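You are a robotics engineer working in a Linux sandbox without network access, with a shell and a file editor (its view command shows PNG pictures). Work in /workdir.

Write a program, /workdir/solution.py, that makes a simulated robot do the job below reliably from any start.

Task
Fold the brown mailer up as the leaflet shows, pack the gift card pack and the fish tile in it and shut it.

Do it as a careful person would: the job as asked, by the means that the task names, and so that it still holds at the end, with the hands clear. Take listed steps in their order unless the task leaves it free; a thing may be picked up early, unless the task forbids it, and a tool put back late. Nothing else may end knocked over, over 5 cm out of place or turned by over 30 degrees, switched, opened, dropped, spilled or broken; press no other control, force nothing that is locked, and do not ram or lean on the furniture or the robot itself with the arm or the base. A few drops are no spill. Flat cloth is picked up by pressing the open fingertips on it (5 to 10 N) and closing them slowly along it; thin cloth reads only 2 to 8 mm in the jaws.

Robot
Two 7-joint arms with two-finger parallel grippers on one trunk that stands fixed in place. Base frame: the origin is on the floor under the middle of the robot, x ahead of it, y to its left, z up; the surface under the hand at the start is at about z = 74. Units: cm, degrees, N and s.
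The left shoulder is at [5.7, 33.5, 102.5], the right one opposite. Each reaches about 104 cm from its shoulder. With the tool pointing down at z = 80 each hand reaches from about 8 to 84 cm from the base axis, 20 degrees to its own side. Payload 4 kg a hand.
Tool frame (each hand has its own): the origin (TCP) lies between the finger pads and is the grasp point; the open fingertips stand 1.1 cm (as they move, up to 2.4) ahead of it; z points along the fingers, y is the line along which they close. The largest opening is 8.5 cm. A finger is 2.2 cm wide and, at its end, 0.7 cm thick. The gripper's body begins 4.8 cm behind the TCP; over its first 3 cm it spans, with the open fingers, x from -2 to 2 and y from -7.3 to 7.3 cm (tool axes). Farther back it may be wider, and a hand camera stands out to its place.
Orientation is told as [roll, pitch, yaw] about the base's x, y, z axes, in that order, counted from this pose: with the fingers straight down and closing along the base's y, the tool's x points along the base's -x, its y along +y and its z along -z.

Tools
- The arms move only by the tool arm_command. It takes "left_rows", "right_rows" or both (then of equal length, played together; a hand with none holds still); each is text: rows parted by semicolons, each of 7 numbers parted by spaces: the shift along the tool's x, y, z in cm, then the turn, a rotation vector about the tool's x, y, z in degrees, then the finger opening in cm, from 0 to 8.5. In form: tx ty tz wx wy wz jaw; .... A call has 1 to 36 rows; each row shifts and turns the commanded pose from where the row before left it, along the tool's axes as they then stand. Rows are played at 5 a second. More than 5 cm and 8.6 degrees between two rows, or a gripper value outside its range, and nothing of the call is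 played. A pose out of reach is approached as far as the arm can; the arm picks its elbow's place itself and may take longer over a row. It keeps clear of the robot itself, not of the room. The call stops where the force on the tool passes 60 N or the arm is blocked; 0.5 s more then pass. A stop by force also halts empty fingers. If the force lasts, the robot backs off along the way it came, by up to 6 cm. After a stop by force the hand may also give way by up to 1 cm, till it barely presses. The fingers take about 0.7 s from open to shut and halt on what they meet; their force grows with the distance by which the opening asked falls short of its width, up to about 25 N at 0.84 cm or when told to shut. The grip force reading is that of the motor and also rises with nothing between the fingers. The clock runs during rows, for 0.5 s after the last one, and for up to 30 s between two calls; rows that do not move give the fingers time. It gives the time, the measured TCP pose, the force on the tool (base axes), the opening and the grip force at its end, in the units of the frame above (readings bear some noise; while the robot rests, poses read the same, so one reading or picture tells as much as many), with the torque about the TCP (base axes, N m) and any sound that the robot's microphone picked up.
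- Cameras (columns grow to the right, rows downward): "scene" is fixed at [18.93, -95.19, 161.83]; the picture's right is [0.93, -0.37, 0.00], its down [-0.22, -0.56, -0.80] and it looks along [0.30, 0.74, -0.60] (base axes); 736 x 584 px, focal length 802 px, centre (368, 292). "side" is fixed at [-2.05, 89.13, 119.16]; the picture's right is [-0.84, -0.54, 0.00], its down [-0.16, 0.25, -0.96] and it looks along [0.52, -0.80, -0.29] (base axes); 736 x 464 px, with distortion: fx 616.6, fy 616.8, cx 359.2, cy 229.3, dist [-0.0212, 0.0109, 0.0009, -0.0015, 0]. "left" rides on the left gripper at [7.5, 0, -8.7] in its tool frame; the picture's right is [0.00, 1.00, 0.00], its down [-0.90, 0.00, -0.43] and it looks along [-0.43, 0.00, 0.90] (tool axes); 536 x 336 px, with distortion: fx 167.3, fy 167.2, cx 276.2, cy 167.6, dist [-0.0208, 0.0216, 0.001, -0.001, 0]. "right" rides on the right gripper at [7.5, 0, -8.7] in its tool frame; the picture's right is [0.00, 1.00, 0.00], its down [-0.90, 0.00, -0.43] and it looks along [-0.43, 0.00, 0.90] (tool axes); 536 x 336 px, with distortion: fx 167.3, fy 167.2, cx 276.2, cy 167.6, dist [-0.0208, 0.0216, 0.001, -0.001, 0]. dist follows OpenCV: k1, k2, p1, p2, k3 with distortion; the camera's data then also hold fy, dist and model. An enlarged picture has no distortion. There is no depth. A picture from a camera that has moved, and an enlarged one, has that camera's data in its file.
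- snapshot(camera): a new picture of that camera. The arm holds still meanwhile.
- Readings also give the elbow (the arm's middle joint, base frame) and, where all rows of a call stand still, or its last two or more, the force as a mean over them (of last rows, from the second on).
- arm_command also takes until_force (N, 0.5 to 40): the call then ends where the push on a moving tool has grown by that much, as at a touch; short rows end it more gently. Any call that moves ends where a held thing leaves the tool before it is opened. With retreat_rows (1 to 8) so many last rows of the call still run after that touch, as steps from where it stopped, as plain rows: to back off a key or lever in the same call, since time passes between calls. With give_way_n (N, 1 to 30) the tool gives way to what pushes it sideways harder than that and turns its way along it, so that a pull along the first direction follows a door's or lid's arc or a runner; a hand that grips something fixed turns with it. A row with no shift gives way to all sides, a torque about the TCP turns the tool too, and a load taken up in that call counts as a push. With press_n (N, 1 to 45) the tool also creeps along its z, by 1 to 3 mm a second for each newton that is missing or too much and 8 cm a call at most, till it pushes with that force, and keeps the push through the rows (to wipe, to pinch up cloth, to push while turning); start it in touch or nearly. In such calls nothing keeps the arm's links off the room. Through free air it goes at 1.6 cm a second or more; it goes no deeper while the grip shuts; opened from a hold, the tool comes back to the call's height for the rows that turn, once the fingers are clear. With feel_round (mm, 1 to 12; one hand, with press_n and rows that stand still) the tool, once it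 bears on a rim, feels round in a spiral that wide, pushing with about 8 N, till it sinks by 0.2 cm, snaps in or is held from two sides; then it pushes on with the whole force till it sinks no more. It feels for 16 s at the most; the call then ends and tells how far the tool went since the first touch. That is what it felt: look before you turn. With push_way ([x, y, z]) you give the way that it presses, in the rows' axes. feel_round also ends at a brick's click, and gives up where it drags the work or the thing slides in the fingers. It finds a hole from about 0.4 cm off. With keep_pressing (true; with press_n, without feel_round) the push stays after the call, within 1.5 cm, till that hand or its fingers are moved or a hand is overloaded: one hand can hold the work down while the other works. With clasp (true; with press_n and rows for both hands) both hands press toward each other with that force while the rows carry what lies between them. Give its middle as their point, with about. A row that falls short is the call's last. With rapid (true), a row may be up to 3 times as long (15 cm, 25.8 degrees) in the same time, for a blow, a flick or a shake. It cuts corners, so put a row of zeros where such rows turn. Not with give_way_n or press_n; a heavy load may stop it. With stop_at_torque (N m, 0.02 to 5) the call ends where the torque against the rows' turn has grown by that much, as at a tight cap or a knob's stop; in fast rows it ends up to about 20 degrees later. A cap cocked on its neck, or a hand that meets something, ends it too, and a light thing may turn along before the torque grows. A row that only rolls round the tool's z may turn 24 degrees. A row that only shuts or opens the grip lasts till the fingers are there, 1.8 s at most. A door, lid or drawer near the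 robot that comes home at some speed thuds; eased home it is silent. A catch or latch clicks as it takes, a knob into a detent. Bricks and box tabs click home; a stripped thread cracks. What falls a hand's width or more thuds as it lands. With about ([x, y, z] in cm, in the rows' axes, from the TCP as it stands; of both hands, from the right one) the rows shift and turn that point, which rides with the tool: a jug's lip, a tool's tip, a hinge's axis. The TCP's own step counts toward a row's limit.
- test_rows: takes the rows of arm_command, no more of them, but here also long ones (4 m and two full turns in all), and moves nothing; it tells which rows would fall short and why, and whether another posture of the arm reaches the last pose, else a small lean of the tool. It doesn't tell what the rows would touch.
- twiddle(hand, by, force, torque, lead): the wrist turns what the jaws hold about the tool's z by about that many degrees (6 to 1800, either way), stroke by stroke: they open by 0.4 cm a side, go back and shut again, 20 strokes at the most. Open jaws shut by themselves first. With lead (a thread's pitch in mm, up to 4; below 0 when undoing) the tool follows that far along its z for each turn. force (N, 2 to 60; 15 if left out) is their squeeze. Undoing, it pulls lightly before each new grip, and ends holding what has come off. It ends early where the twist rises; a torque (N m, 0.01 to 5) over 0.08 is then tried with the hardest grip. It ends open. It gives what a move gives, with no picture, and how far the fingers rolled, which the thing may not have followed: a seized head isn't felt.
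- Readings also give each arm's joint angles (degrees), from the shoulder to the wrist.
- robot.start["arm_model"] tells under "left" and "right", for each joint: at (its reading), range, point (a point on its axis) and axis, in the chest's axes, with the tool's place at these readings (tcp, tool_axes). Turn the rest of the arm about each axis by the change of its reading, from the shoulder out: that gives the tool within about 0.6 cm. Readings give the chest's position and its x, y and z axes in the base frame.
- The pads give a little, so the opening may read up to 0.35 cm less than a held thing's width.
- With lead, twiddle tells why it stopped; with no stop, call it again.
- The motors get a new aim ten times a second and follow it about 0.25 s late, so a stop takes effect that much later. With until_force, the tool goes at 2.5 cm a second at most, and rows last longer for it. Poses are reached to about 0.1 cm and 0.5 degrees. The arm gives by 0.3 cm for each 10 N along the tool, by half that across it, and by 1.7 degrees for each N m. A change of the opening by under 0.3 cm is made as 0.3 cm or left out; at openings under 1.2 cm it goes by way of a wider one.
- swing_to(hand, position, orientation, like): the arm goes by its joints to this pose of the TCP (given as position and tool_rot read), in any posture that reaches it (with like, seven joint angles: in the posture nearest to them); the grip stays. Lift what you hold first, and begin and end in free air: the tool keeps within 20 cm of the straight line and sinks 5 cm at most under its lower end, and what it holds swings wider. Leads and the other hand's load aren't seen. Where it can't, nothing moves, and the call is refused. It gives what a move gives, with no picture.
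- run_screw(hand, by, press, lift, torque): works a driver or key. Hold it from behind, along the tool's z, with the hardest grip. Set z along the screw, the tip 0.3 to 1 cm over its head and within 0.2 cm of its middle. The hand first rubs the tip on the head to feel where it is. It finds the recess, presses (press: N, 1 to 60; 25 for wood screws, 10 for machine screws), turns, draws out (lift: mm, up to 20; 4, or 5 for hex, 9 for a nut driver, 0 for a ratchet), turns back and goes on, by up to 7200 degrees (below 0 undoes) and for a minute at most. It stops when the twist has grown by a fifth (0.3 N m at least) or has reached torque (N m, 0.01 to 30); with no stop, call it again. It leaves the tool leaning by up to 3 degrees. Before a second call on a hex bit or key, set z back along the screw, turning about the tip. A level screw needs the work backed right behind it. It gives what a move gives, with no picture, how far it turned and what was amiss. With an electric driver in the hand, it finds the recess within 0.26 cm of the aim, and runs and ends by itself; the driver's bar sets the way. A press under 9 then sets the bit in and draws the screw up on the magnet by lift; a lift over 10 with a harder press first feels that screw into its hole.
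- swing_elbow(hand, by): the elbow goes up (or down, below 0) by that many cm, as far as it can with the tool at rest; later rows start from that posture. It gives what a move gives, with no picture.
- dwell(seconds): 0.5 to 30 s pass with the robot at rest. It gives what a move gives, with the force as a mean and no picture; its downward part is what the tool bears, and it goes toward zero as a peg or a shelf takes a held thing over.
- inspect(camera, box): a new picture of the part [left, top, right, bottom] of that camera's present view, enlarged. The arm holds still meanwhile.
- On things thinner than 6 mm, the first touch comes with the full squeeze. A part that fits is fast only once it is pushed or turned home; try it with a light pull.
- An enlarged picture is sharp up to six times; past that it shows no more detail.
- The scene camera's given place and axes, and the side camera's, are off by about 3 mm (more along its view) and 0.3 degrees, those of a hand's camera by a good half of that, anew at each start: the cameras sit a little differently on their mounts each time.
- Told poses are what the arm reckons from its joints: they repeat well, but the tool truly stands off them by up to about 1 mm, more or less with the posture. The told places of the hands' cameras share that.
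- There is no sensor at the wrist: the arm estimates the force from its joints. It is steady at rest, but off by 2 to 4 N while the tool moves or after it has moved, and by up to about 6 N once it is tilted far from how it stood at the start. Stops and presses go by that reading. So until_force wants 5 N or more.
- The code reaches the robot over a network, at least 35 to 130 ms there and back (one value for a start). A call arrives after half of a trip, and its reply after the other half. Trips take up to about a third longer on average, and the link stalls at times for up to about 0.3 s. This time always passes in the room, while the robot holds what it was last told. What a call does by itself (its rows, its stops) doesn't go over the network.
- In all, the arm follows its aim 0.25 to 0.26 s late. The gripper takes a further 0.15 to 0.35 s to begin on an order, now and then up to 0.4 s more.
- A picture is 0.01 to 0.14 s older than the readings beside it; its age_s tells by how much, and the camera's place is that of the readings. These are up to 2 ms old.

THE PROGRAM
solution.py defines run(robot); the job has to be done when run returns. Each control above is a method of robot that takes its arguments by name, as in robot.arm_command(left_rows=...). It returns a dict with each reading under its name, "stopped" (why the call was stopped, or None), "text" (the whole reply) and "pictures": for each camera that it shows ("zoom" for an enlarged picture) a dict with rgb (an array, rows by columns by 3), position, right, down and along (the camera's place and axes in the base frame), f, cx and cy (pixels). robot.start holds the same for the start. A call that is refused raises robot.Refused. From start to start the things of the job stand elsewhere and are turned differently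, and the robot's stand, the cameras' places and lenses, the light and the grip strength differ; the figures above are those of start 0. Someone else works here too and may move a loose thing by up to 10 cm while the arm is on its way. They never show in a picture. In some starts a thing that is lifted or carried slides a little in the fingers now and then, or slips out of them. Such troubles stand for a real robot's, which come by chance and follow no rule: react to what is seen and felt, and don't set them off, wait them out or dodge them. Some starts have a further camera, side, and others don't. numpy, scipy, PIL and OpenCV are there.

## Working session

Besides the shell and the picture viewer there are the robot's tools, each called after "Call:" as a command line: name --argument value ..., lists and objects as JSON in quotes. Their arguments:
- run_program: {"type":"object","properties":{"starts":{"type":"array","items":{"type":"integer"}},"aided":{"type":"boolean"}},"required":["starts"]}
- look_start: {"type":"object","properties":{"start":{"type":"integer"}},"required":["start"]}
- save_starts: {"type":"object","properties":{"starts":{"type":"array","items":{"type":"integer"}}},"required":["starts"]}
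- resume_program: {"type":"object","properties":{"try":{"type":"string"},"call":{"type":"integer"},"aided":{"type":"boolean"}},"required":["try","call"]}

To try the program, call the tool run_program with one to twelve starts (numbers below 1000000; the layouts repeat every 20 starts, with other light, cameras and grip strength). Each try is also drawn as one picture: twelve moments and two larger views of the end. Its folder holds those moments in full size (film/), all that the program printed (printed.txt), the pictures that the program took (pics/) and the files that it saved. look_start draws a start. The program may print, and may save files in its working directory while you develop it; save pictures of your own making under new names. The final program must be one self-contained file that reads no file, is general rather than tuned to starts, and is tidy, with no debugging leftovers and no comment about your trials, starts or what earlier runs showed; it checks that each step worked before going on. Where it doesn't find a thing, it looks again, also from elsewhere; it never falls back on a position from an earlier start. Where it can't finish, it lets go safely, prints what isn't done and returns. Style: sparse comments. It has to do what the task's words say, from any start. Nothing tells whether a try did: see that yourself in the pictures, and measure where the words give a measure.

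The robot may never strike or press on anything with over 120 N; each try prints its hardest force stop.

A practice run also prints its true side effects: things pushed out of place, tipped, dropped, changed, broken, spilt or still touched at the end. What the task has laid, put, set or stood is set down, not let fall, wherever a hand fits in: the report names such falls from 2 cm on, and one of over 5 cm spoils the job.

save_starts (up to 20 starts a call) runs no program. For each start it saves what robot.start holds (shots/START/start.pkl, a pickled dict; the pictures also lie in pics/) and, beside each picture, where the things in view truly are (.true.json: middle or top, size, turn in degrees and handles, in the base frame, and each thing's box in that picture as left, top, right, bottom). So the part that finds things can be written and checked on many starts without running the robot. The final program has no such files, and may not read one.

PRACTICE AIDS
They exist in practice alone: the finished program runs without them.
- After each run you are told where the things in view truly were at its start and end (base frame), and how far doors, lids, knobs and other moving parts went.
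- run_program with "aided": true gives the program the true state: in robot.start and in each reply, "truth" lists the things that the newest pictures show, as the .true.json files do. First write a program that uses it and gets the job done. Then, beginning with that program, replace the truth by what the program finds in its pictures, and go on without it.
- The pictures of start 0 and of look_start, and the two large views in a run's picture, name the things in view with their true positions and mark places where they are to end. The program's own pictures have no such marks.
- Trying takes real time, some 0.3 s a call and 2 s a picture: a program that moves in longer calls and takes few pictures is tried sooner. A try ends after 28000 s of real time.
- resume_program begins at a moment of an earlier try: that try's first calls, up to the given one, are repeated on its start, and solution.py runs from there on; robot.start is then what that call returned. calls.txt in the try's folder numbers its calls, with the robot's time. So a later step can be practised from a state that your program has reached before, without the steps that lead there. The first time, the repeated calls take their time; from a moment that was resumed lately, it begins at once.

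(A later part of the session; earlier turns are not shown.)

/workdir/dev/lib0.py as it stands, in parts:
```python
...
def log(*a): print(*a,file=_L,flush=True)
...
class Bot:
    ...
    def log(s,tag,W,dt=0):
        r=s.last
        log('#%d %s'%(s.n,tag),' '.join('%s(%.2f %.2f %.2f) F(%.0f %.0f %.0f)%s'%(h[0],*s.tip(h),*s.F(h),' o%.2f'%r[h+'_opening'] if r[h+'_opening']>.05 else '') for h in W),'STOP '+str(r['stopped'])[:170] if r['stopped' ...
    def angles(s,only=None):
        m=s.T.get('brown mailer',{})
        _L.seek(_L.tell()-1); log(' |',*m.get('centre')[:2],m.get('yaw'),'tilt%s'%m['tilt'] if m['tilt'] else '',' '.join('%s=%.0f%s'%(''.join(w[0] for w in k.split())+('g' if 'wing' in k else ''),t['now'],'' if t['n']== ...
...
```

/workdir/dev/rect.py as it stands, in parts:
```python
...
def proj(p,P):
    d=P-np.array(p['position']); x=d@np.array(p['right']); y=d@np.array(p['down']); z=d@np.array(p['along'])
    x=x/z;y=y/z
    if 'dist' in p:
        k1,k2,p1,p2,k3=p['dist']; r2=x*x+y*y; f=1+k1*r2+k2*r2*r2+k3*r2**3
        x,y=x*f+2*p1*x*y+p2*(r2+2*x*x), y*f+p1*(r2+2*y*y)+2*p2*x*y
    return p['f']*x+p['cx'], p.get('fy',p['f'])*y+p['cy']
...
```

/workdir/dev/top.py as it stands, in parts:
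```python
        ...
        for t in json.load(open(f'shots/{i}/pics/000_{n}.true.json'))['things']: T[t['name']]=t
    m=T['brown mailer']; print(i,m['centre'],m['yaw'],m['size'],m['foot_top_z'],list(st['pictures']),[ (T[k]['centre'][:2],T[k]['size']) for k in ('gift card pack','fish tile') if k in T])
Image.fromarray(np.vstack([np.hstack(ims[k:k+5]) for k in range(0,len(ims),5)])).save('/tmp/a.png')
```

View /tmp/a.png

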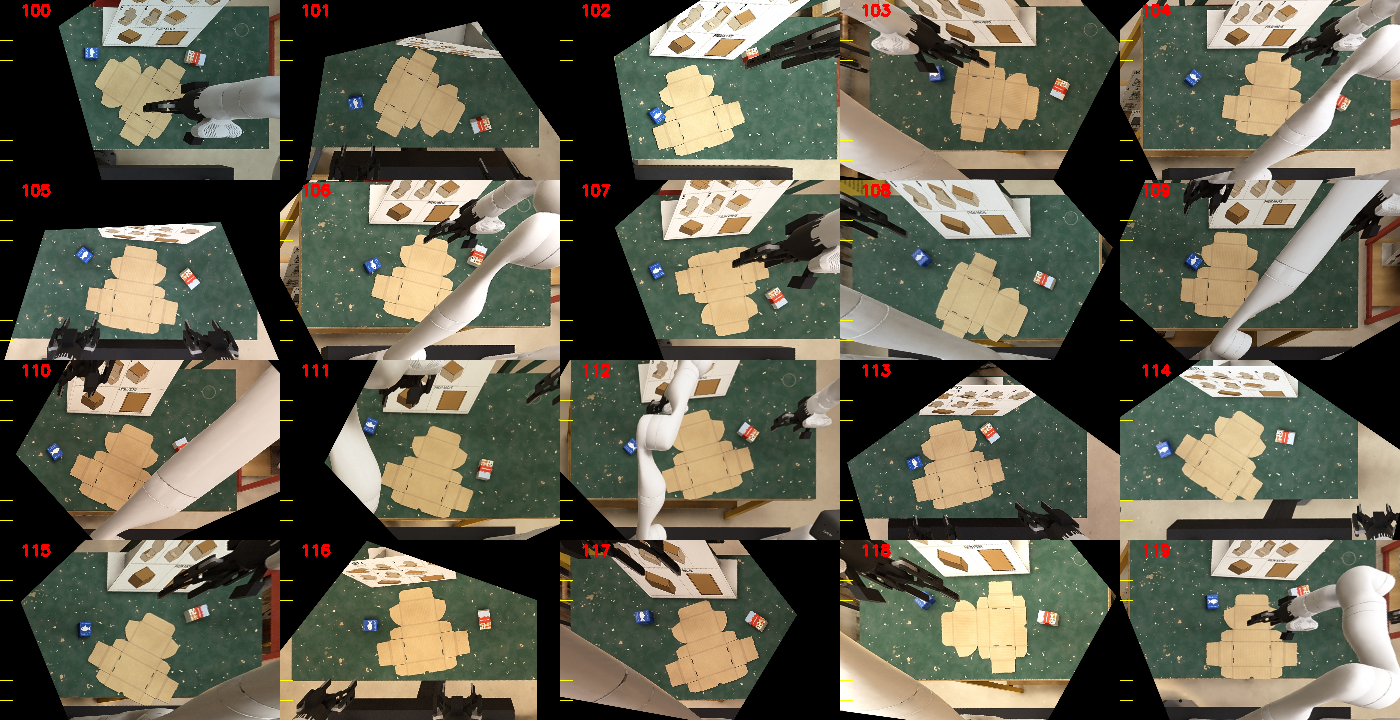

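```bash
cd /workdir; python3 - <<'EOF'
import pickle,numpy as np
from PIL import Image
np.set_printoptions(precision=0,suppress=True,linewidth=200)
ims=[]
for i in range(100,120):
    st=pickle.load(open(f'shots/{i}/start.pkl','rb'))
    print(i,*[np.array(st[h+k]) for h in ('left','right') for k in ('_position','_joint angles')],np.round(st['chest position'][2],1))
    if i in (101,102,108,110,115,118): ims.append(st['pictures']['right']['rgb'])
Image.fromarray(np.vstack([np.hstack(ims[:3]),np.hstack(ims[3:])])).save('/tmp/a.png')
print({k:v for k,v in st['pictures']['right'].items() if k!='rgb'})
m=st['arm_model']['right']; print(m)
EOF
```

```text
100 [ 43.  15. 107.] [ -1.  18. -36.  84.  10.  82. 145.] [ 48. -25. 107.] [-31.  32. -72.  81.  30.  88. 141.] 102.5
101 [54. 27. 98.] [-25.  39. -58.  82.  33.  77. 145.] [ 51. -18. 100.] [-10.  32. -46.  82.  23.  75. 142.] 102.5
102 [ 49.  23. 105.] [ -2.  20. -22.  82.   8.  79. 160.] [ 44. -14. 106.] [ -2.  20. -40.  85.  13.  80. 141.] 102.5
103 [52. 17. 99.] [ -4.  31. -37.  82.  19.  73. 145.] [ 52. -28.  98.] [-28.  36. -57.  86.  30.  75. 147.] 102.5
104 [ 52.  14. 102.] [ -2.  33. -42.  75.  22.  80. 141.] [ 43. -17. 106.] [ -9.  18. -44.  88.  13.  79. 144.] 102.5
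105 [50. 22. 98.] [-13.  28. -42.  89.  20.  70. 148.] [ 51. -20. 100.] [-14.  32. -50.  84.  25.  76. 142.] 102.5
106 [ 51.  19. 102.] [ -7.  28. -38.  82.  17.  76. 148.] [ 50. -22. 105.] [-23.  32. -63.  81.  28.  84. 141.] 102.5
107 [ 45.   9. 107.] [ 17.  22. -22.  76.   8.  84. 141.] [ 51. -36. 102.] [  29.   26.   51.   86.  -20.   78. -156.] 102.5
108 [52. 26. 98.] [-31.  44. -74.  87.  43.  81. 134.] [ 44. -12. 106.] [  6.  21. -34.  81.  12.  81. 140.] 102.5
109 [ 56.  43. 100.] [  22.   39.   65.   78.  -35.   84. -140.] [ 46.  -5. 101.] [ 27.  27. -14.  80.   6.  74. 139.] 102.5
110 [ 54.  43. 104.] [  23.   35.   66.   76.  -31.   88. -141.] [ 37.  -5. 106.] [ 34.  16.  -9.  86.   2.  78. 136.] 102.5
111 [ 50.  21. 104.] [-12.  26. -41.  81.  17.  80. 150.] [ 55. -30.  99.] [-29.  40. -60.  80.  34.  80. 149.] 102.5
112 [58. 28. 98.] [-19.  40. -48.  75.  29.  78. 152.] [ 50. -21. 103.] [-17.  30. -52.  82.  24.  80. 144.] 102.5
113 [ 45.  31. 104.] [-47.  30. -79.  92.  30.  83. 145.] [ 46.  -5. 100.] [ 22.  28. -20.  81.  10.  73. 137.] 102.5
114 [ 46.  42. 103.] [  30.   23.   62.   93.  -20.   76. -145.] [ 50. -52. 106.] [   7.   28.   51.   76.  -21.   86. -138.] 102.5
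115 [ 46.  29. 104.] [-39.  26. -67.  91.  24.  80. 150.] [ 50. -34.  98.] [  29.   24.   43.   94.  -18.   69. -162.] 102.4
116 [49. 23. 98.] [-28.  42. -73.  90.  41.  79. 130.] [ 51. -19. 101.] [-13.  32. -50.  81.  25.  78. 142.] 102.5
117 [ 53.  13. 101.] [  6.  32. -30.  74.  16.  77. 144.] [ 49. -24. 105.] [-27.  31. -65.  83.  28.  84. 142.] 102.5
118 [ 53.  11. 102.] [  9.  34. -31.  69.  17.  82. 142.] [ 46. -28. 104.] [-42.  37. -84.  89.  36.  87. 137.] 102.5
119 [ 49.  24. 103.] [ -7.  21. -27.  86.  10.  74. 159.] [ 49. -23. 103.] [-26.  32. -65.  84.  30.  82. 140.] 102.5
{'position': array([ 42., -23., 112.]), 'right': array([-0.,  1., -0.]), 'down': array([1., 0., 0.]), 'along': array([ 0., -0., -1.]), 'f': 167.3, 'cx': 276.2, 'cy': 167.6, 'fy': 167.2, 'dist': array([-0.,  0.,  0., -0.,  0.]), 'model': 'radial', 'age_s': 0.117}
{'at': [-25.65, 32.49, -64.77, 84.12, 29.55, 81.76, 140.3], 'range': [[-175.0, 175.0], [-126.0, 126.0], [-175.0, 175.0], [2.0, 145.0], [-175.0, 175.0], [-117.0, 117.0], [-175.0, 175.0]], 'point': [[6.0, -33.0, -12.84], [5.77, -33.48, 0.0], [15.68, -38.95, 17.74], [25.55, -43.39, 35.8], [41.1, -29.75, 33.16], [49.16, -23.04, 31.66], [49.2, -23.04, 14.92]], 'axis': [[0.0, 0.0, 1.0], [0.4329, 0.9014, 0.0], [-0.4843, 0.2326, -0.8434], [-0.5032, 0.7146, 0.486], [-0.7616, -0.6324, 0.1414], [-0.6391, 0.7691, -0.0025], [-0.0032, 0.0007, 1.0]], 'slides': [False, False, False, False, False, False, False], 'tcp': [49.24, -23.05, 0.71], 'tool_axes': [[-1.0, -0.0004, -0.0032], [-0.0004, 1.0, -0.0007], [0.0032, -0.0007, -1.0]]}
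```

View /tmp/a.png

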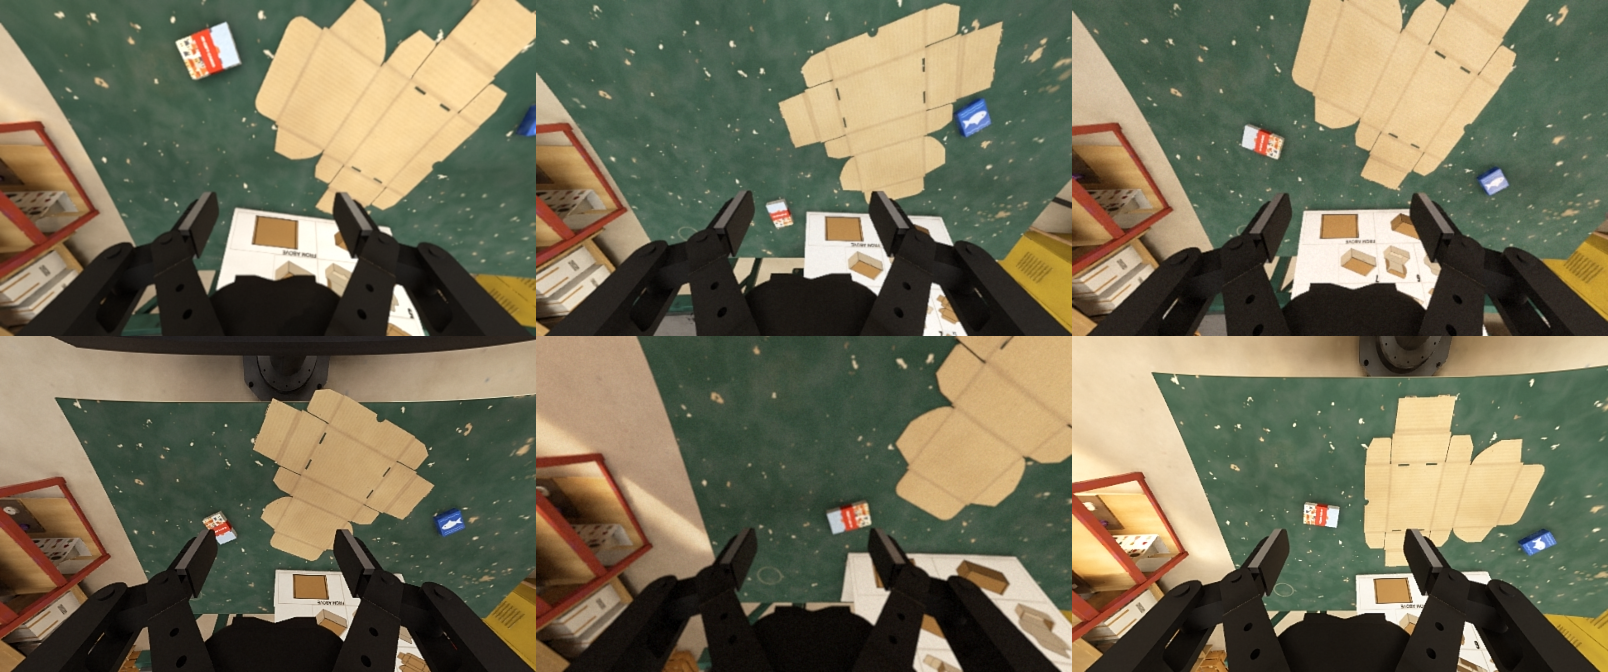

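```bash
cd /workdir; cat > dev/stat.py <<'EOF'
import json,pickle,sys,cv2,numpy as np
sys.path.insert(0,'dev')
from rect import proj
import matplotlib; matplotlib.use('Agg')
EOF
python3 -c "import matplotlib" ; cat > dev/cstat.py <<'EOF'
import json,pickle,sys,cv2,numpy as np
sys.path.insert(0,'dev')
from rect import proj
np.set_printoptions(precision=2,suppress=True,linewidth=200)
def truth(i):
    T={}
    for n in ('scene','left','right','side'):
        try:
            for t in json.load(open(f'shots/{i}/pics/000_{n}.true.json'))['things']: T[t['name']]=t
        except FileNotFoundError: pass
    return T
if __name__=='__main__':
  out=[]
  for i in [*range(20),*range(100,120)]:
    st=pickle.load(open(f'shots/{i}/start.pkl','rb')); T=truth(i); m=T['brown mailer']
    for cam in ('left','right'):
        p=st['pictures'][cam]; im=cv2.GaussianBlur(p['rgb'].astype('f4'),(0,0),.8)+4
        def samp(P):
            x,y=proj(p,P); ok=(x>2)&(x<533)&(y>2)&(y<190)
            c=im[y[ok].astype(int),x[ok].astype(int)]
            return np.c_[np.log(c[:,0]/c[:,1]),np.log(c[:,2]/c[:,1]),c[:,1]]
        a=np.radians(m['yaw']); R=np.array([[np.cos(a),-np.sin(a),0],[np.sin(a),np.cos(a),0],[0,0,1]])
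        rng=np.random.default_rng(0)
        t=samp(np.c_[rng.uniform(-8,8,500),rng.uniform(-10,27,500),np.zeros(500)]@R.T+m['centre'])
        g=samp(np.c_[rng.uniform(32,68,3000),rng.uniform(-45,50,3000),np.full(3000,74)]); g=g[g[:,0]<-.05]
        if len(t)>100 and len(g)>200: out.append(np.r_[np.median(g,0),np.median(t,0),np.median(t,0)[:2]-np.median(g,0)[:2],np.diff(np.percentile(g[:,:2],[16,84],axis=0),axis=0)[0]/2])
  out=np.array(out); print(len(out)); print(np.percentile(out,[0,10,50,90,100],axis=0))
EOF
rm dev/stat.py; python3 dev/cstat.py; python3 - <<'EOF'
import json,glob
from PIL import Image
f=sorted(glob.glob('/workdir/runs/0[0-5]*/pics/*zoom.json'))
seen=set()
for x in f:
    p=json.load(open(x)); s=Image.open(x[:-4]+'png').size
    if (s,round(p['f']/100)) not in seen and len(seen)<8: seen.add((s,round(p['f']/100))); print(x,s,{k:v for k,v in p.items() if k not in('right','down','along')})
EOF
```

```text
78
[[ -0.31  -0.31  58.62   0.08  -0.44 136.55   0.25  -0.16   0.04   0.01]
 [ -0.27  -0.27  76.61   0.12  -0.38 166.47   0.37  -0.13   0.04   0.02]
 [ -0.24  -0.21  89.48   0.17  -0.34 190.83   0.41  -0.12   0.05   0.02]
 [ -0.2   -0.17 108.73   0.22  -0.29 219.11   0.44  -0.09   0.05   0.02]
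 [ -0.12  -0.11 119.39   0.29  -0.22 239.57   0.45  -0.06   0.05   0.03]]
/workdir/runs/002_start6/pics/001_zoom.json (736, 584) {'position': [0.71, 89.74, 154.66], 'f': 1735.3, 'cx': 742.2, 'cy': 372.0, 'age_s': 0.085}
/workdir/runs/002_start6/pics/002_zoom.json (736, 584) {'position': [0.71, 89.74, 154.66], 'f': 3904.3, 'cx': 1477.6, 'cy': 593.7, 'age_s': 0.082}
/workdir/runs/002_start6/pics/003_zoom.json (736, 584) {'position': [0.71, 89.74, 154.66], 'f': 4259.3, 'cx': 1127.2, 'cy': 807.0, 'age_s': 0.078}
/workdir/runs/002_start6/pics/006_zoom.json (736, 584) {'position': [0.71, 89.74, 154.66], 'f': 1904.7, 'cx': 185.2, 'cy': 71.2, 'age_s': 0.085}
/workdir/runs/003_start19/pics/020_zoom.json (736, 461) {'position': [13.8, 111.81, 124.75], 'f': 1707.3, 'cx': 254.1, 'cy': 117.4, 'age_s': 0.107}
/workdir/runs/004_start19/pics/024_zoom.json (736, 461) {'position': [13.8, 111.81, 124.75], 'f': 2215.6, 'cx': 148.6, 'cy': 76.6, 'age_s': 0.086}
/workdir/runs/006_start19/pics/009_zoom.json (736, 461) {'position': [13.8, 111.81, 124.75], 'f': 3865.6, 'cx': -211.8, 'cy': -34.5, 'age_s': 0.101}
/workdir/runs/008_start19/pics/014_zoom.json (736, 461) {'position': [13.8, 111.81, 124.75], 'f': 4302.6, 'cx': -29.2, 'cy': 113.9, 'age_s': 0.066}Traceback (most recent call last):
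  File "<string>", line 1, in <module>
    import matplotlib
ModuleNotFoundError: No module named 'matplotlib'
```

```bash
mkdir -p /workdir/src; cd /workdir/src; cat > a_base.py <<'EOF'
"""Fold the mailer as its leaflet shows, pack the gift card pack and the fish tile in it and shut it.

Lengths are in cm, angles in degrees. The mailer has its own axes: u to its right, v toward the lid,
z up from the table. A waypoint is (fingertip place, tool axes, jaw opening); None keeps a value.
"""
import re

import cv2
import numpy as np
from scipy.spatial.transform import Rotation

X, Y, Z = np.eye(3)
HANDS = ('left', 'right')
SIDE = {'left': -1, 'right': 1}
SHOULDER = {'left': np.array([5.7, 33.5, 102.5]), 'right': np.array([5.7, -33.5, 102.5])}


class Trouble(Exception):
    """A move didn't go as planned; the step may be tried again."""


class Unfinished(Exception):
    """The job can't go on."""


def vec(*v):
    return np.array(v, float)


def unit(v):
    return v / np.linalg.norm(v)


def cs(angle):
    return np.cos(np.radians(angle)), np.sin(np.radians(angle))


def wrap(angle, period=360):
    return (angle + period / 2) % period - period / 2


def turned(rotvec):
    return Rotation.from_rotvec(rotvec, degrees=True).as_matrix()


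def rpy(roll, pitch, yaw):
    return Rotation.from_euler('xyz', [roll, pitch, yaw], degrees=True).as_matrix() @ np.diag([-1.0, 1.0, -1.0])


def axes(z, y):
    z = unit(z)
    y = unit(y - z * (y @ z))
    return np.column_stack([np.cross(y, z), y, z])


DOWN = rpy(0, 0, 0)


def ahead(jaw):
    """How far the fingertips stand ahead of the TCP."""
    return np.sqrt(5.75 ** 2 - (jaw / 2 - 0.55) ** 2) - 3.3


def pad(point, rot, jaw, toward):
    """Waypoint that puts the inner edge of the fingertip on the side `toward` at the point."""
    return point - np.sign(rot[:, 1] @ toward) * jaw / 2 * rot[:, 1], rot, jaw


def girth(rot, way):
    """How far the shut fingertips stand out from their middle along a direction."""
    return abs(rot[:, 0] @ way) + 0.6 * abs(rot[:, 1] @ way)


def touch(point, rot, way):
    """Waypoint at which the shut fingertips, going along `way`, meet the point."""
    return point - way * girth(rot, way), rot, 0


def wrist_range(hand, tip, rot=DOWN):
    return np.linalg.norm(tip - 33.4 * rot[:, 2] - SHOULDER[hand])


def hands(side):
    """The hand on that side of the mailer, and the other one."""
    return ('right', 'left') if side > 0 else ('left', 'right')


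class Frame:
    def __init__(self, x, y, yaw, z):
        self.x, self.y, self.yaw = x, y, yaw
        self.origin = vec(x, y, z)
        c, s = cs(yaw)
        self.rot = np.array([[c, -s, 0], [s, c, 0], [0, 0, 1]])
        self.U, self.V = self.rot[:, 0], self.rot[:, 1]

    def __call__(self, u, v, z):
        return self.origin + self.rot @ vec(u, v, z)

    def local(self, point):
        return (point - self.origin) @ self.rot

    def lean(self, to_u, to_v, closing):
        """Tool axes of a hand that points down, its wrist leaning by these angles toward u and v."""
        return axes(-(Z + self.U * np.tan(np.radians(to_u)) + self.V * np.tan(np.radians(to_v))), closing)

    def toward(self, other, share):
        return Frame(self.x + (other.x - self.x) * share, self.y + (other.y - self.y) * share,
                     self.yaw + wrap(other.yaw - self.yaw) * share, self.origin[2])

    def near(self, other, shift, turn):
        return np.hypot(self.x - other.x, self.y - other.y) <= shift and abs(wrap(self.yaw - other.yaw)) <= turn


class Arms:
    """Turns waypoints into rows and keeps track of the commanded poses."""

    def __init__(self, robot):
        self.robot = robot
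        self.reply = robot.start
        self.aim = {}
        self.holding = None
        self.heard = ''
        for hand in HANDS:
            jaw = self.opening(hand)
            self.aim[hand] = (*self.pose(hand), jaw if jaw > 0.4 else 0)

    def pose(self, hand):
        return np.array(self.reply[hand + '_position']), rpy(*self.reply[hand + '_tool_rot'])

    def opening(self, hand):
        return float(np.clip(self.reply[hand + '_opening'], 0, 8.5))

    def tip(self, hand):
        place, rot = self.pose(hand)
        return place + rot[:, 2] * ahead(self.opening(hand))

    def aimed_tip(self, hand):
        place, rot, jaw = self.aim[hand]
        return place + rot[:, 2] * ahead(jaw)

    def lift_force(self, hand):
        return self.reply[hand + '_wrist_force'][2]

    def sync(self, *which):
        for hand in which or HANDS:
            self.aim[hand] = (*self.pose(hand), self.aim[hand][2])

    def take(self, reply):
        self.reply = reply
        self.heard += ' '.join(re.findall(r'heard: (.*)', reply['text']))

    def wait(self, seconds):
        self.take(self.robot.dwell(seconds=seconds))

    def swing(self, hand, position, like):
        self.take(self.robot.swing_to(hand=hand, position=list(position), orientation=[0, 0, 0], like=like))
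        self.sync(hand)

    def trace(self, ways, step, turn):
        """Poses row by row; the hands pass their n-th waypoints together."""
        now = {hand: (self.aimed_tip(hand), *self.aim[hand][1:]) for hand in ways}
        poses = {hand: [] for hand in ways}
        for i in range(max(map(len, ways.values()))):
            legs, count = {}, 1
            for hand, way in ways.items():
                goal = [old if new is None else new for old, new in zip(now[hand], way[min(i, len(way) - 1)])]
                spin = Rotation.from_matrix(now[hand][1].T @ goal[1]).as_rotvec(degrees=True)
                shift = goal[0] - now[hand][0]
                legs[hand] = (now[hand], shift, spin, goal[2])
                count = max(count, int(np.ceil(max(np.linalg.norm(shift) / step, np.linalg.norm(spin) / turn) - 1e-6)))
                now[hand] = goal
            for hand, ((tip, rot, jaw), shift, spin, last_jaw) in legs.items():
                for share in np.arange(1, count + 1) / count:
                    r, j = rot @ turned(spin * share), jaw + (last_jaw - jaw) * share
                    poses[hand].append((tip + shift * share - r[:, 2] * ahead(j), r, j))
        return poses

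    def rows(self, hand, poses):
        place, rot, jaw = self.aim[hand]
        rows = []
        for p, r, jaw in poses:
            shift, spin = rot.T @ (p - place), Rotation.from_matrix(rot.T @ r).as_rotvec(degrees=True)
            shift *= min(1, 4.9 / (np.linalg.norm(shift) + 1e-9))
            spin *= min(1, 8.5 / (np.linalg.norm(spin) + 1e-9))
            rows.append(' '.join('%.4f' % n for n in (*shift, *spin, abs(jaw))))
            place, rot = place + rot @ shift, rot @ turned(spin)
        return ';'.join(rows), (place, rot, jaw)

    def go(self, ways, step=2.0, turn=8.0, may_stop=False, **options):
        """Moves along waypoints, given by hand. Returns why it stopped early, or None."""
        ways = {hand: [way] if isinstance(way, tuple) else way for hand, way in ways.items()}
        if self.holding and self.holding[0] in ways:
            self.holding = None
        poses = self.trace(ways, step, turn)
        done, restarts = 0, 0
        while done < len(next(iter(poses.values()))):
            call = {hand: self.rows(hand, poses[hand][done:done + 36]) for hand in ways}
            self.take(self.robot.arm_command(**{hand + '_rows': call[hand][0] for hand in ways}, **options))
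            self.aim.update({hand: call[hand][1] for hand in ways})
            stopped, text = self.reply['stopped'], self.reply['text']
            if 'out of reach' in text:
                self.sync()
                raise Trouble('a pose is out of reach')
            if not stopped:
                done += 36
                continue
            # A stop slackens both arms, so a hand that holds the work down has to press again.
            self.sync()
            if self.holding:
                self.bear(*self.holding)
            if may_stop:
                return stopped
            row = re.search(r'row (\d+)', stopped)
            if 'held thing left' not in stopped or not row or restarts > 3:
                raise Trouble(stopped)
            restarts += 1
            done += int(row[1]) - 1
        return None

    def jaws(self, hand, opening):
        self.go({hand: (None, None, opening)})

    def bear(self, hand, force, idle):
        """Adjusts the downward push of a hand in touch; `idle` is its force reading in free air."""
        others, self.holding = self.holding, None
        for _ in range(5):
            lack = force - (self.lift_force(hand) - idle)
            if abs(lack) < 4:
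                break
            goal = self.aimed_tip(hand) - Z * np.clip(lack / 25, -0.6, 0.8)
            self.go({hand: (goal, None, None)}, step=0.4, may_stop=True)
        self.holding = others

    def hold_down(self, hand, point, rot, force):
        self.go({hand: [(point + Z * 8, rot, 0), (point + Z * 1.8, rot, 0)]}, step=3)
        idle = self.lift_force(hand)
        self.go({hand: (point - Z * 0.4, rot, 0)}, step=0.5)
        self.bear(hand, force, idle)
        self.holding = (hand, force, idle)

    def ease(self, force):
        hand, _, idle = self.holding
        self.holding = (hand, force, idle)
        self.bear(*self.holding)

    def pinch(self, hand):
        self.jaws(hand, 0)
        if self.opening(hand) < 0.12:
            raise Trouble('the fingers missed the card')


EOF
cat > b_see.py <<'EOF'
def slab(outline, thickness):
    return np.array([(u, v, z, 1) for z in (0, thickness) for u, v in outline], float)


def mailer_panels():
    """name: (parent, point on the crease, way from the crease into the panel, corners), as it lies flat."""
    def both(*half):
        return [*half, *((-u, v) for u, v in half)]

    panels = {
        'base': (None, None, None, both((9.83, -6.15), (9.83, 6.15))),
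        'front': ('base', (0, -6.15), (0, -1), both((9.5, -6.15), (9.5, -12.2))),
        'back': ('base', (0, 6.15), (0, 1), both((9.5, 6.15), (9.5, 12.23))),
        'lid': ('back', (0, 12.23), (0, 1), both((8.7, 12.23), (8.7, 24.2))),
        'tuck': ('lid', (0, 24.2), (0, 1), both((8.25, 24.2), (8.25, 27.3), (7.9, 28.5), (7.1, 29.3), (5.95, 29.6))),
    }
    for s in (-1, 1):
        def put(name, parent, crease, outline):
            panels[name, s] = (parent, (s * crease, 0), (s, 0), [(s * u, v) for u, v in outline])

        def band(u0, u1, v0, v1):
            return [(u0, -v0), (u0, v0), (u1, -v1), (u1, v1)]

        ear = [(9.5, 6.4), (15.2, 6.4), (15.2, 10.4), (12.7, 11.8), (9.5, 12.0)]
        put('front ear', 'front', 9.5, [(u, -v) for u, v in ear])
        put('back ear', 'back', 9.5, ear)
        put('outer', 'base', 9.83, band(9.83, 15.94, 6.27, 6.27))
        put('ridge', ('outer', s), 15.94, band(15.94, 16.62, 6.27, 6.27))
        put('inner', ('ridge', s), 16.62, band(16.62, 22.55, 5.85, 5.55))
        put('wing', 'lid', 8.7, [(8.7, 12.3), (10.7, 12.9), (12.35, 14.1), (13.45, 15.7), (13.85, 17.5),
                                 (13.85, 21.6), (8.7, 23.3)])
    return {name: (*rest, slab(outline, 0.3)) for name, (*rest, outline) in panels.items()}


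PANELS = mailer_panels()
HINGES = [name for name in PANELS if name != 'base']
ITEMS = {'gift card pack': (5.5, 8.8, 1.6), 'fish tile': (5.4, 6.8, 1.6)}


class Thing:
    """A shape with its state: x, y, yaw, the height z that it stands at, and any hinge angles."""

    def __init__(self, name, **state):
        self.name = name
        self.state = state

    def __getitem__(self, key):
        return self.state[key]

    def frame(self, state=None):
        state = state or self.state
        return Frame(state['x'], state['y'], state['yaw'], state['z'])

    def put(self, frame):
        self.state.update(x=frame.x, y=frame.y, yaw=frame.yaw)

    def parts(self, state=None):
        """Corners of its convex parts in the base frame."""
        state = state or self.state
        frame = self.frame(state)
        root = np.column_stack([frame.rot, frame.origin])
        if self.name in ITEMS:
            w, l, h = ITEMS[self.name]
            return [slab([(a * w / 2, b * l / 2) for a in (-1, 1) for b in (-1, 1)], h) @ root.T]
        placed, parts = {}, []
        for name, (parent, crease, way, corners) in PANELS.items():
            place = placed.get(parent, root)
            if parent and state[name]:
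                (c, s), (a, b), pivot = cs(state[name]), way, vec(*crease, 0.15)
                fold = np.eye(4)
                fold[:3, :3] = [[c * a * a + b * b, 0, -s * a], [0, c * b * b + a * a, -s * b], [s * a, s * b, c]]
                fold[:3, 3] = pivot - fold[:3, :3] @ pivot
                place = place @ fold
            placed[name] = place
            parts.append(corners @ place.T)
        return parts

    def corners(self, state=None):
        return np.vstack(self.parts(state))


class Camera:
    def __init__(self, place, rot, f, centre):
        self.place, self.rot, self.f, self.centre = place, rot, f, centre

    def project(self, points):
        d = (points - self.place) @ self.rot.T
        return d[..., :2] / np.maximum(d[..., 2:], 0.5) * self.f + self.centre

    def shrunk(self, by):
        return Camera(self.place, self.rot, self.f / by, (self.centre + 0.5) / by - 0.5)

    def silhouette(self, parts, shape):
        mask = np.zeros(shape, np.uint8)
        points = (self.project(np.vstack(parts)) * 16).astype(np.int32)
        at = 0
        for part in parts:
            cv2.fillConvexPoly(mask, cv2.convexHull(points[at:at + len(part)]), 1, shift=4)
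            at += len(part)
        return mask


class View(Camera):
    """A picture with its pixels sorted by colour, judged against the table's green in the same picture."""

    def __init__(self, picture, height):
        rot = np.array([picture[k] for k in ('right', 'down', 'along')])
        super().__init__(np.array(picture['position']), rot, picture['f'], vec(picture['cx'], picture['cy']) - 0.5)
        rgb = cv2.GaussianBlur(picture['rgb'].astype(np.float32), (0, 0), 0.8) + 4
        self.shape = rgb.shape[:2]
        light = rgb[..., 1]
        red, blue = np.log(rgb[..., 0] / light), np.log(rgb[..., 2] / light)
        greenish = (red < -0.09) & (blue < 0) & (light > 35)
        if greenish.sum() > 2000:
            red0, blue0, light0 = (np.median(c[greenish]) for c in (red, blue, light))
        else:
            red0, blue0, light0 = -0.24, -0.21, 90
        red, blue, light = red - red0, blue - blue0, light / light0
        warm, off = 0.96 * red - 0.28 * blue, 0.28 * red + 0.96 * blue
        self.green = (warm < 0.17) & (np.abs(off) < 0.14) & (light > 0.25) & (light < 1.9)
        self.brown = (warm > 0.23) & (off < 0.14) & (off > -0.7) & (light > 0.42)
        self.white = (off > 0.15) & (off < 0.45) & (np.abs(warm - 0.18) < 0.16) & (light > 1.3)
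        self.marks = {'gift card pack': (red > 0.9) & (blue > -0.3) & (light > 0.3),
                      'fish tile': (blue - red > 0.6) & (blue > 0.45) & (light > 0.25)}
        self.lit = light > 0.42
        self.ground = self.on_plane(height)

    def on_plane(self, height):
        """Where the ray of each pixel meets a level plane, as x and y."""
        rows, cols = np.indices(self.shape, np.float32)
        rays = np.dstack([(cols - self.centre[0]) / self.f, (rows - self.centre[1]) / self.f, np.ones(self.shape)]) @ self.rot
        return self.place[:2] + rays[..., :2] * ((self.place[2] - height) / np.maximum(-rays[..., 2:], 1e-3))

    def evidence(self, name, table):
        """Above 0 where a pixel shows that thing, below 0 where it shows what lies behind."""
        over = table.at(table.open, self.ground)
        if name in ITEMS:
            return (over & self.lit & ~self.green & ~self.brown | self.marks[name]) - self.green.astype(np.float32)
        behind = ~over & (self.ground[..., 0] > table.foot - 2)
        return (self.brown * (over + 0.3 * behind) - self.green - (self.white & behind)).astype(np.float32)


class Table:
    """A map of the table top, half a centimetre to the cell."""
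    LOW, CELLS = vec(5, -90), (220, 360)

    def __init__(self, views, z):
        self.z = z
        self.points = np.dstack([*(np.indices(self.CELLS) / 2 + self.LOW[:, None, None]), np.full(self.CELLS, z)])
        green = self.gather(views, [v.green for v in views]) > 0
        self.top = self.hull(self.largest(self.opened(green, 5)))
        if self.top.sum() < 8000:
            raise Trouble('the table is not in view')
        self.edge = np.percentile(self.points[self.top][:, 0], 0.2)
        paper = self.opened((self.gather(views, [v.white for v in views]) > 0) & ~green & self.top, 5)
        paper = self.largest(paper & (self.points[..., 0] > self.edge + 30))
        self.leaflet = self.hull(paper) if paper.sum() > 300 else paper & False
        self.foot = self.points[self.leaflet][:, 0].min() if self.leaflet.any() else self.edge + 48
        self.open = (self.room(self.top) > 0.7) & (self.room(~self.leaflet) > 1.2)
        beyond = self.leaflet.any(0) & (self.points[..., 0] > self.foot - 1)
        self.open &= ~beyond

    def gather(self, views, masks, z=0.0):
        """In how many of the pictures each cell, seen z above the table, lies in the mask."""
        count = np.zeros(self.CELLS, int)
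        for view, mask in zip(views, masks):
            at = view.project(self.points + Z * z).astype(np.float32)
            count += cv2.remap(mask.astype(np.uint8), at[..., 0], at[..., 1], cv2.INTER_NEAREST)
        return count

    def at(self, layer, points):
        cells = np.rint((np.asarray(points)[..., :2] - self.LOW) * 2).astype(int)
        return layer[np.clip(cells[..., 0], 0, self.CELLS[0] - 1), np.clip(cells[..., 1], 0, self.CELLS[1] - 1)]

    def cover(self, parts):
        mask = np.zeros(self.CELLS, np.uint8)
        for part in parts:
            cells = np.rint((np.asarray(part)[:, 1::-1] - self.LOW[::-1]) * 2).astype(np.int32)
            cv2.fillConvexPoly(mask, cv2.convexHull(cells), 1)
        return mask > 0

    def hull(self, mask):
        return self.cover([self.points[mask]]) if mask.any() else mask

    @staticmethod
    def room(mask):
        """Distance from each cell to the nearest one outside the mask."""
        return cv2.distanceTransform(mask.astype(np.uint8), cv2.DIST_L2, 5) / 2

    @staticmethod
    def opened(mask, size):
        return cv2.morphologyEx(mask.astype(np.uint8), cv2.MORPH_OPEN, np.ones((size, size), np.uint8)) > 0

    @staticmethod
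    def largest(mask):
        count, labels, stats, _ = cv2.connectedComponentsWithStats(mask.astype(np.uint8))
        return labels == 1 + np.argmax(stats[1:, cv2.CC_STAT_AREA]) if count > 1 else mask


class Fit:
    """Fits the outline of a thing to pictures."""

    def __init__(self, thing, views, table, free=None):
        self.thing, self.views, self.table = thing, views, table
        self.free = free or {}
        self.expected = dict(thing.state)
        self.fine = [(view, view.evidence(thing.name, table)) for view in views]
        self.coarse = [(view.shrunk(3), cv2.resize(e, None, fx=1 / 3, fy=1 / 3, interpolation=cv2.INTER_AREA))
                       for view, e in self.fine]

    def score(self, state, layers):
        """Area in square cm on which outline and pictures agree, less a little for unexpected angles."""
        parts = self.thing.parts(state)
        total = 0.0
        for camera, evidence in layers:
            pixel = np.linalg.norm(camera.place - parts[0].mean(0)) / camera.f
            total += cv2.sumElems(cv2.copyTo(evidence, camera.silhouette(parts, evidence.shape)))[0] * pixel ** 2
        return total - 0.02 * sum(abs(state[k] - self.expected[k]) for k in self.free)

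    def climb(self, state, layers, sizes):
        moves = [{'x': 1}, {'y': 1}, {'yaw': 12 if self.thing.name in ITEMS else 3.5}, *({k: 8} for k in self.free)]
        moves += [{'x': a, 'y': b, 'yaw': c} for a, b, c in ((1, 1, 0), (1, -1, 0), (0, 1, 4), (0, 1, -4))]
        if 'back' in self.free and 'lid' in self.free:
            moves.append({'back': 8, 'lid': -12})
        best = self.score(state, layers)
        for size in sizes:
            for _ in range(12):
                before = best
                for move in moves:
                    for sign in (size, -size):
                        trial = {**state, **{k: state[k] + sign * d for k, d in move.items()}}
                        if all(self.free[k][0] <= trial[k] <= self.free[k][1] for k in move if k in self.free):
                            score = self.score(trial, layers)
                            if score > best:
                                state, best = trial, score
                                break
                if best == before:
                    break
        return best, state

    def refine(self, state):
        state = self.climb(state, self.coarse, (1.5, 0.6))[1]
        for key, (low, high) in self.free.items():
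            trials = [state, *({**state, key: angle} for angle in np.arange(low, high + 1, 10))]
            state = max(trials, key=lambda trial: self.score(trial, self.coarse))
        state = self.climb(state, self.coarse, (1.0, 0.4))[1]
        return self.climb(state, self.fine, (0.3, 0.12, 0.05))[1]

    def search(self):
        """A state to start from, wherever on the table the thing lies."""
        thing, table = self.thing, self.table
        if thing.name in ITEMS:
            seen = table.gather(self.views, [v.marks[thing.name] for v in self.views], 1.6) > 0
            blob, least, span = table.largest(seen & table.open), 8, 180
        else:
            seen = table.gather(self.views, [v.brown for v in self.views]) > 0
            blob, least, span = table.largest(table.opened(seen & table.open, 7)), 400, 360
        if blob.sum() < least:
            return None
        middle = table.points[blob].mean(0)
        trials = []
        for yaw in range(0, span, 12):
            state = {**thing.state, 'x': 50.0, 'y': 0.0, 'yaw': float(wrap(yaw))}
            shift = middle - table.points[table.cover(thing.parts(state))].mean(0)
            state.update(x=50 + shift[0], y=shift[1])
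            trials.append((self.score(state, self.coarse), state))
        trials.sort(key=lambda trial: -trial[0])
        return max((self.climb(state, self.coarse, (2, 0.8)) for _, state in trials[:5]), key=lambda t: t[0])[1]

    def misfit(self, state):
        """Share of the pixels along the outline that speak against it; 1 if too few of them tell anything."""
        parts = self.thing.parts(state)
        wrong = told = right_inside = length = 0
        for view, evidence in self.fine:
            pixel = np.linalg.norm(view.place - parts[0].mean(0)) / view.f
            mask = view.silhouette(parts, view.shape)
            depth_in, depth_out = (cv2.distanceTransform(m, cv2.DIST_L2, 3) * pixel for m in (mask, 1 - mask))
            inside, outside = (evidence[(d > 0.3) & (d < 0.9)] for d in (depth_in, depth_out))
            wrong += (inside < -0.5).sum() + (outside > 0.5).sum()
            told += (np.abs(inside) > 0.5).sum() + (np.abs(outside) > 0.5).sum()
            right_inside += (inside > 0.5).sum()
            length += inside.size
        return wrong / told if right_inside > 0.2 * length > 0 else 1.0


EOF
cat > /workdir/dev/vt.py <<'EOF'
import sys,pickle,time,json
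sys.path.insert(0,'/workdir/dev')
exec(open('/workdir/src/a_base.py').read()+open('/workdir/src/b_see.py').read())
from cstat import truth
from PIL import Image
np.set_printoptions(precision=2,suppress=True,linewidth=200)
def und(p):
    K=np.array([[p['f'],0,p['cx']-.5],[0,p['fy'],p['cy']-.5],[0,0,1]]); K2=np.array([[230,0,367.5],[0,230,230],[0,0,1.]])
    m=cv2.initUndistortRectifyMap(K,np.array(p['dist']),None,K2,(736,461),cv2.CV_32FC1)
    return dict(p,rgb=cv2.remap(p['rgb'],*m,cv2.INTER_CUBIC),f=230,cx=368,cy=230.5)
def paint(v):
    im=np.zeros((*v.shape,3),np.uint8); im[v.green]=(0,110,0); im[v.brown]=(200,150,60); im[v.white]=255; im[v.marks['fish tile']]=(0,0,255); im[v.marks['gift card pack']]=(255,0,0); return im
if __name__=='__main__':
  ims=[]
  for i in map(int,sys.argv[1:]):
    st=pickle.load(open(f'/workdir/shots/{i}/start.pkl','rb')); T=truth(i); t0=time.time()
    vs=[View(und(st['pictures'][h]),74) for h in HANDS]; tb=Table(vs,74)
    out=[]
    for nm,k in (('mailer','brown mailer'),*((n,n) for n in ITEMS)):
        th=Thing(nm,x=0,y=0,yaw=0,z=74); th.state.update({h:0 for h in HINGES})
        F=Fit(th,vs,tb); s=F.search()
        if s is None: out.append('none'); continue
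        s=F.refine(s); t=T[k]
        out.append('%5.2f %5.2f %5.1f m%.2f'%(s['x']-t['centre'][0],s['y']-t['centre'][1],wrap(s['yaw']-t['yaw'],360 if nm=='mailer' else 180),F.misfit(s)))
    print(i,'edge %.1f foot %.1f'%(tb.edge,tb.foot),' | '.join(out),'%.1fs'%(time.time()-t0))
    ims.append(cv2.resize(paint(vs[1]),None,fx=.5,fy=.5,interpolation=cv2.INTER_AREA))
  Image.fromarray(np.vstack([np.hstack(ims[k:k+4]) for k in range(0,len(ims)//4*4,4)])).save('/tmp/a.png')
EOF
cd /workdir; python3 dev/vt.py $(seq 100 119)
```

```text
100 edge 26.5 foot 77.5  0.40 -0.16   0.2 m0.04 |  0.16  0.08   0.2 m0.04 | none 0.6s
101 edge 35.0 foot 83.0 -4.09 -4.76 116.9 m1.00 | none |  0.23 -0.14   2.2 m0.09 0.5s
102 edge 22.0 foot 71.0  7.43 -5.37 110.8 m0.38 | -0.01 -0.21   0.9 m0.04 | none 0.4s
103 edge 33.0 foot 78.0  4.53 -14.07 -136.2 m0.38 |  0.50 -0.36  -1.2 m0.04 | none 0.4s
104 edge 26.0 foot 76.5  0.09 -0.06   0.2 m0.14 |  0.20  0.01  -1.4 m0.05 |  0.45  0.57  -0.8 m0.18 0.4s
105 edge 30.5 foot 72.0  0.15  0.31   0.6 m0.03 | none |  0.07  0.31  -2.8 m0.09 0.4s
106 edge 28.0 foot 76.0 none | -0.25 -0.14   1.6 m0.04 | none 0.2s
107 edge 23.0 foot 70.5  0.24  0.04  -0.0 m0.10 |  0.43 -0.12  -0.4 m0.14 |  0.23  0.19  -0.5 m0.13 0.4s
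108 edge 23.5 foot 70.5  0.27 -0.06  -0.3 m0.11 |  0.17 -0.11   0.6 m0.04 |  0.13  0.46  -0.4 m0.14 0.4s
109 edge 26.0 foot 74.5  0.05 -0.05   0.0 m0.12 |  0.38 -0.47  -0.6 m0.07 |  0.08 -0.21  -2.3 m0.13 0.4s
110 edge 26.0 foot 73.5  7.63 -10.22 128.8 m0.39 |  2.20 -1.24 -83.9 m0.25 |  0.06  0.04  -0.6 m0.11 0.5s
111 edge 29.0 foot 73.0  0.31  0.21   0.0 m0.07 |  0.08  0.04  -0.0 m0.08 |  0.35  0.33   1.6 m0.10 0.5s
112 edge 31.0 foot 79.5  0.47  0.18   0.4 m0.10 |  0.56  0.08  -2.8 m0.07 |  0.16  0.13   1.8 m0.07 0.4s
113 edge 24.0 foot 73.0 13.66 -4.48 139.2 m0.41 | -14.21 -52.58 -37.6 m0.04 | none 0.4s
114 edge 30.5 foot 82.5  0.23  0.38  -0.2 m0.18 | -0.15 -0.25   0.8 m0.14 |  0.25  0.02   1.0 m0.09 0.4s
115 edge 24.5 foot 72.0  0.35 -0.25  -0.2 m0.11 |  0.25 -0.53  -3.6 m0.11 | -0.27 -0.04  -4.2 m0.10 0.4s
116 edge 31.0 foot 79.0  8.26 -9.34 114.8 m0.40 |  0.49 -0.49  -0.6 m0.06 | none 0.4s
117 edge 27.5 foot 71.0 -4.85 -8.42  78.4 m0.38 |  0.28 -0.28  -0.8 m0.10 | none 0.4s
118 edge 31.0 foot 82.0 -0.06 -0.16  -0.0 m0.03 |  0.17 -0.35  -1.4 m0.04 | -0.06 -0.21  -2.4 m0.09 0.4s
119 edge 31.0 foot 80.0 -8.70 -2.89  25.6 m1.00 |  0.03 -0.47  -1.7 m0.13 | none 0.4s
```

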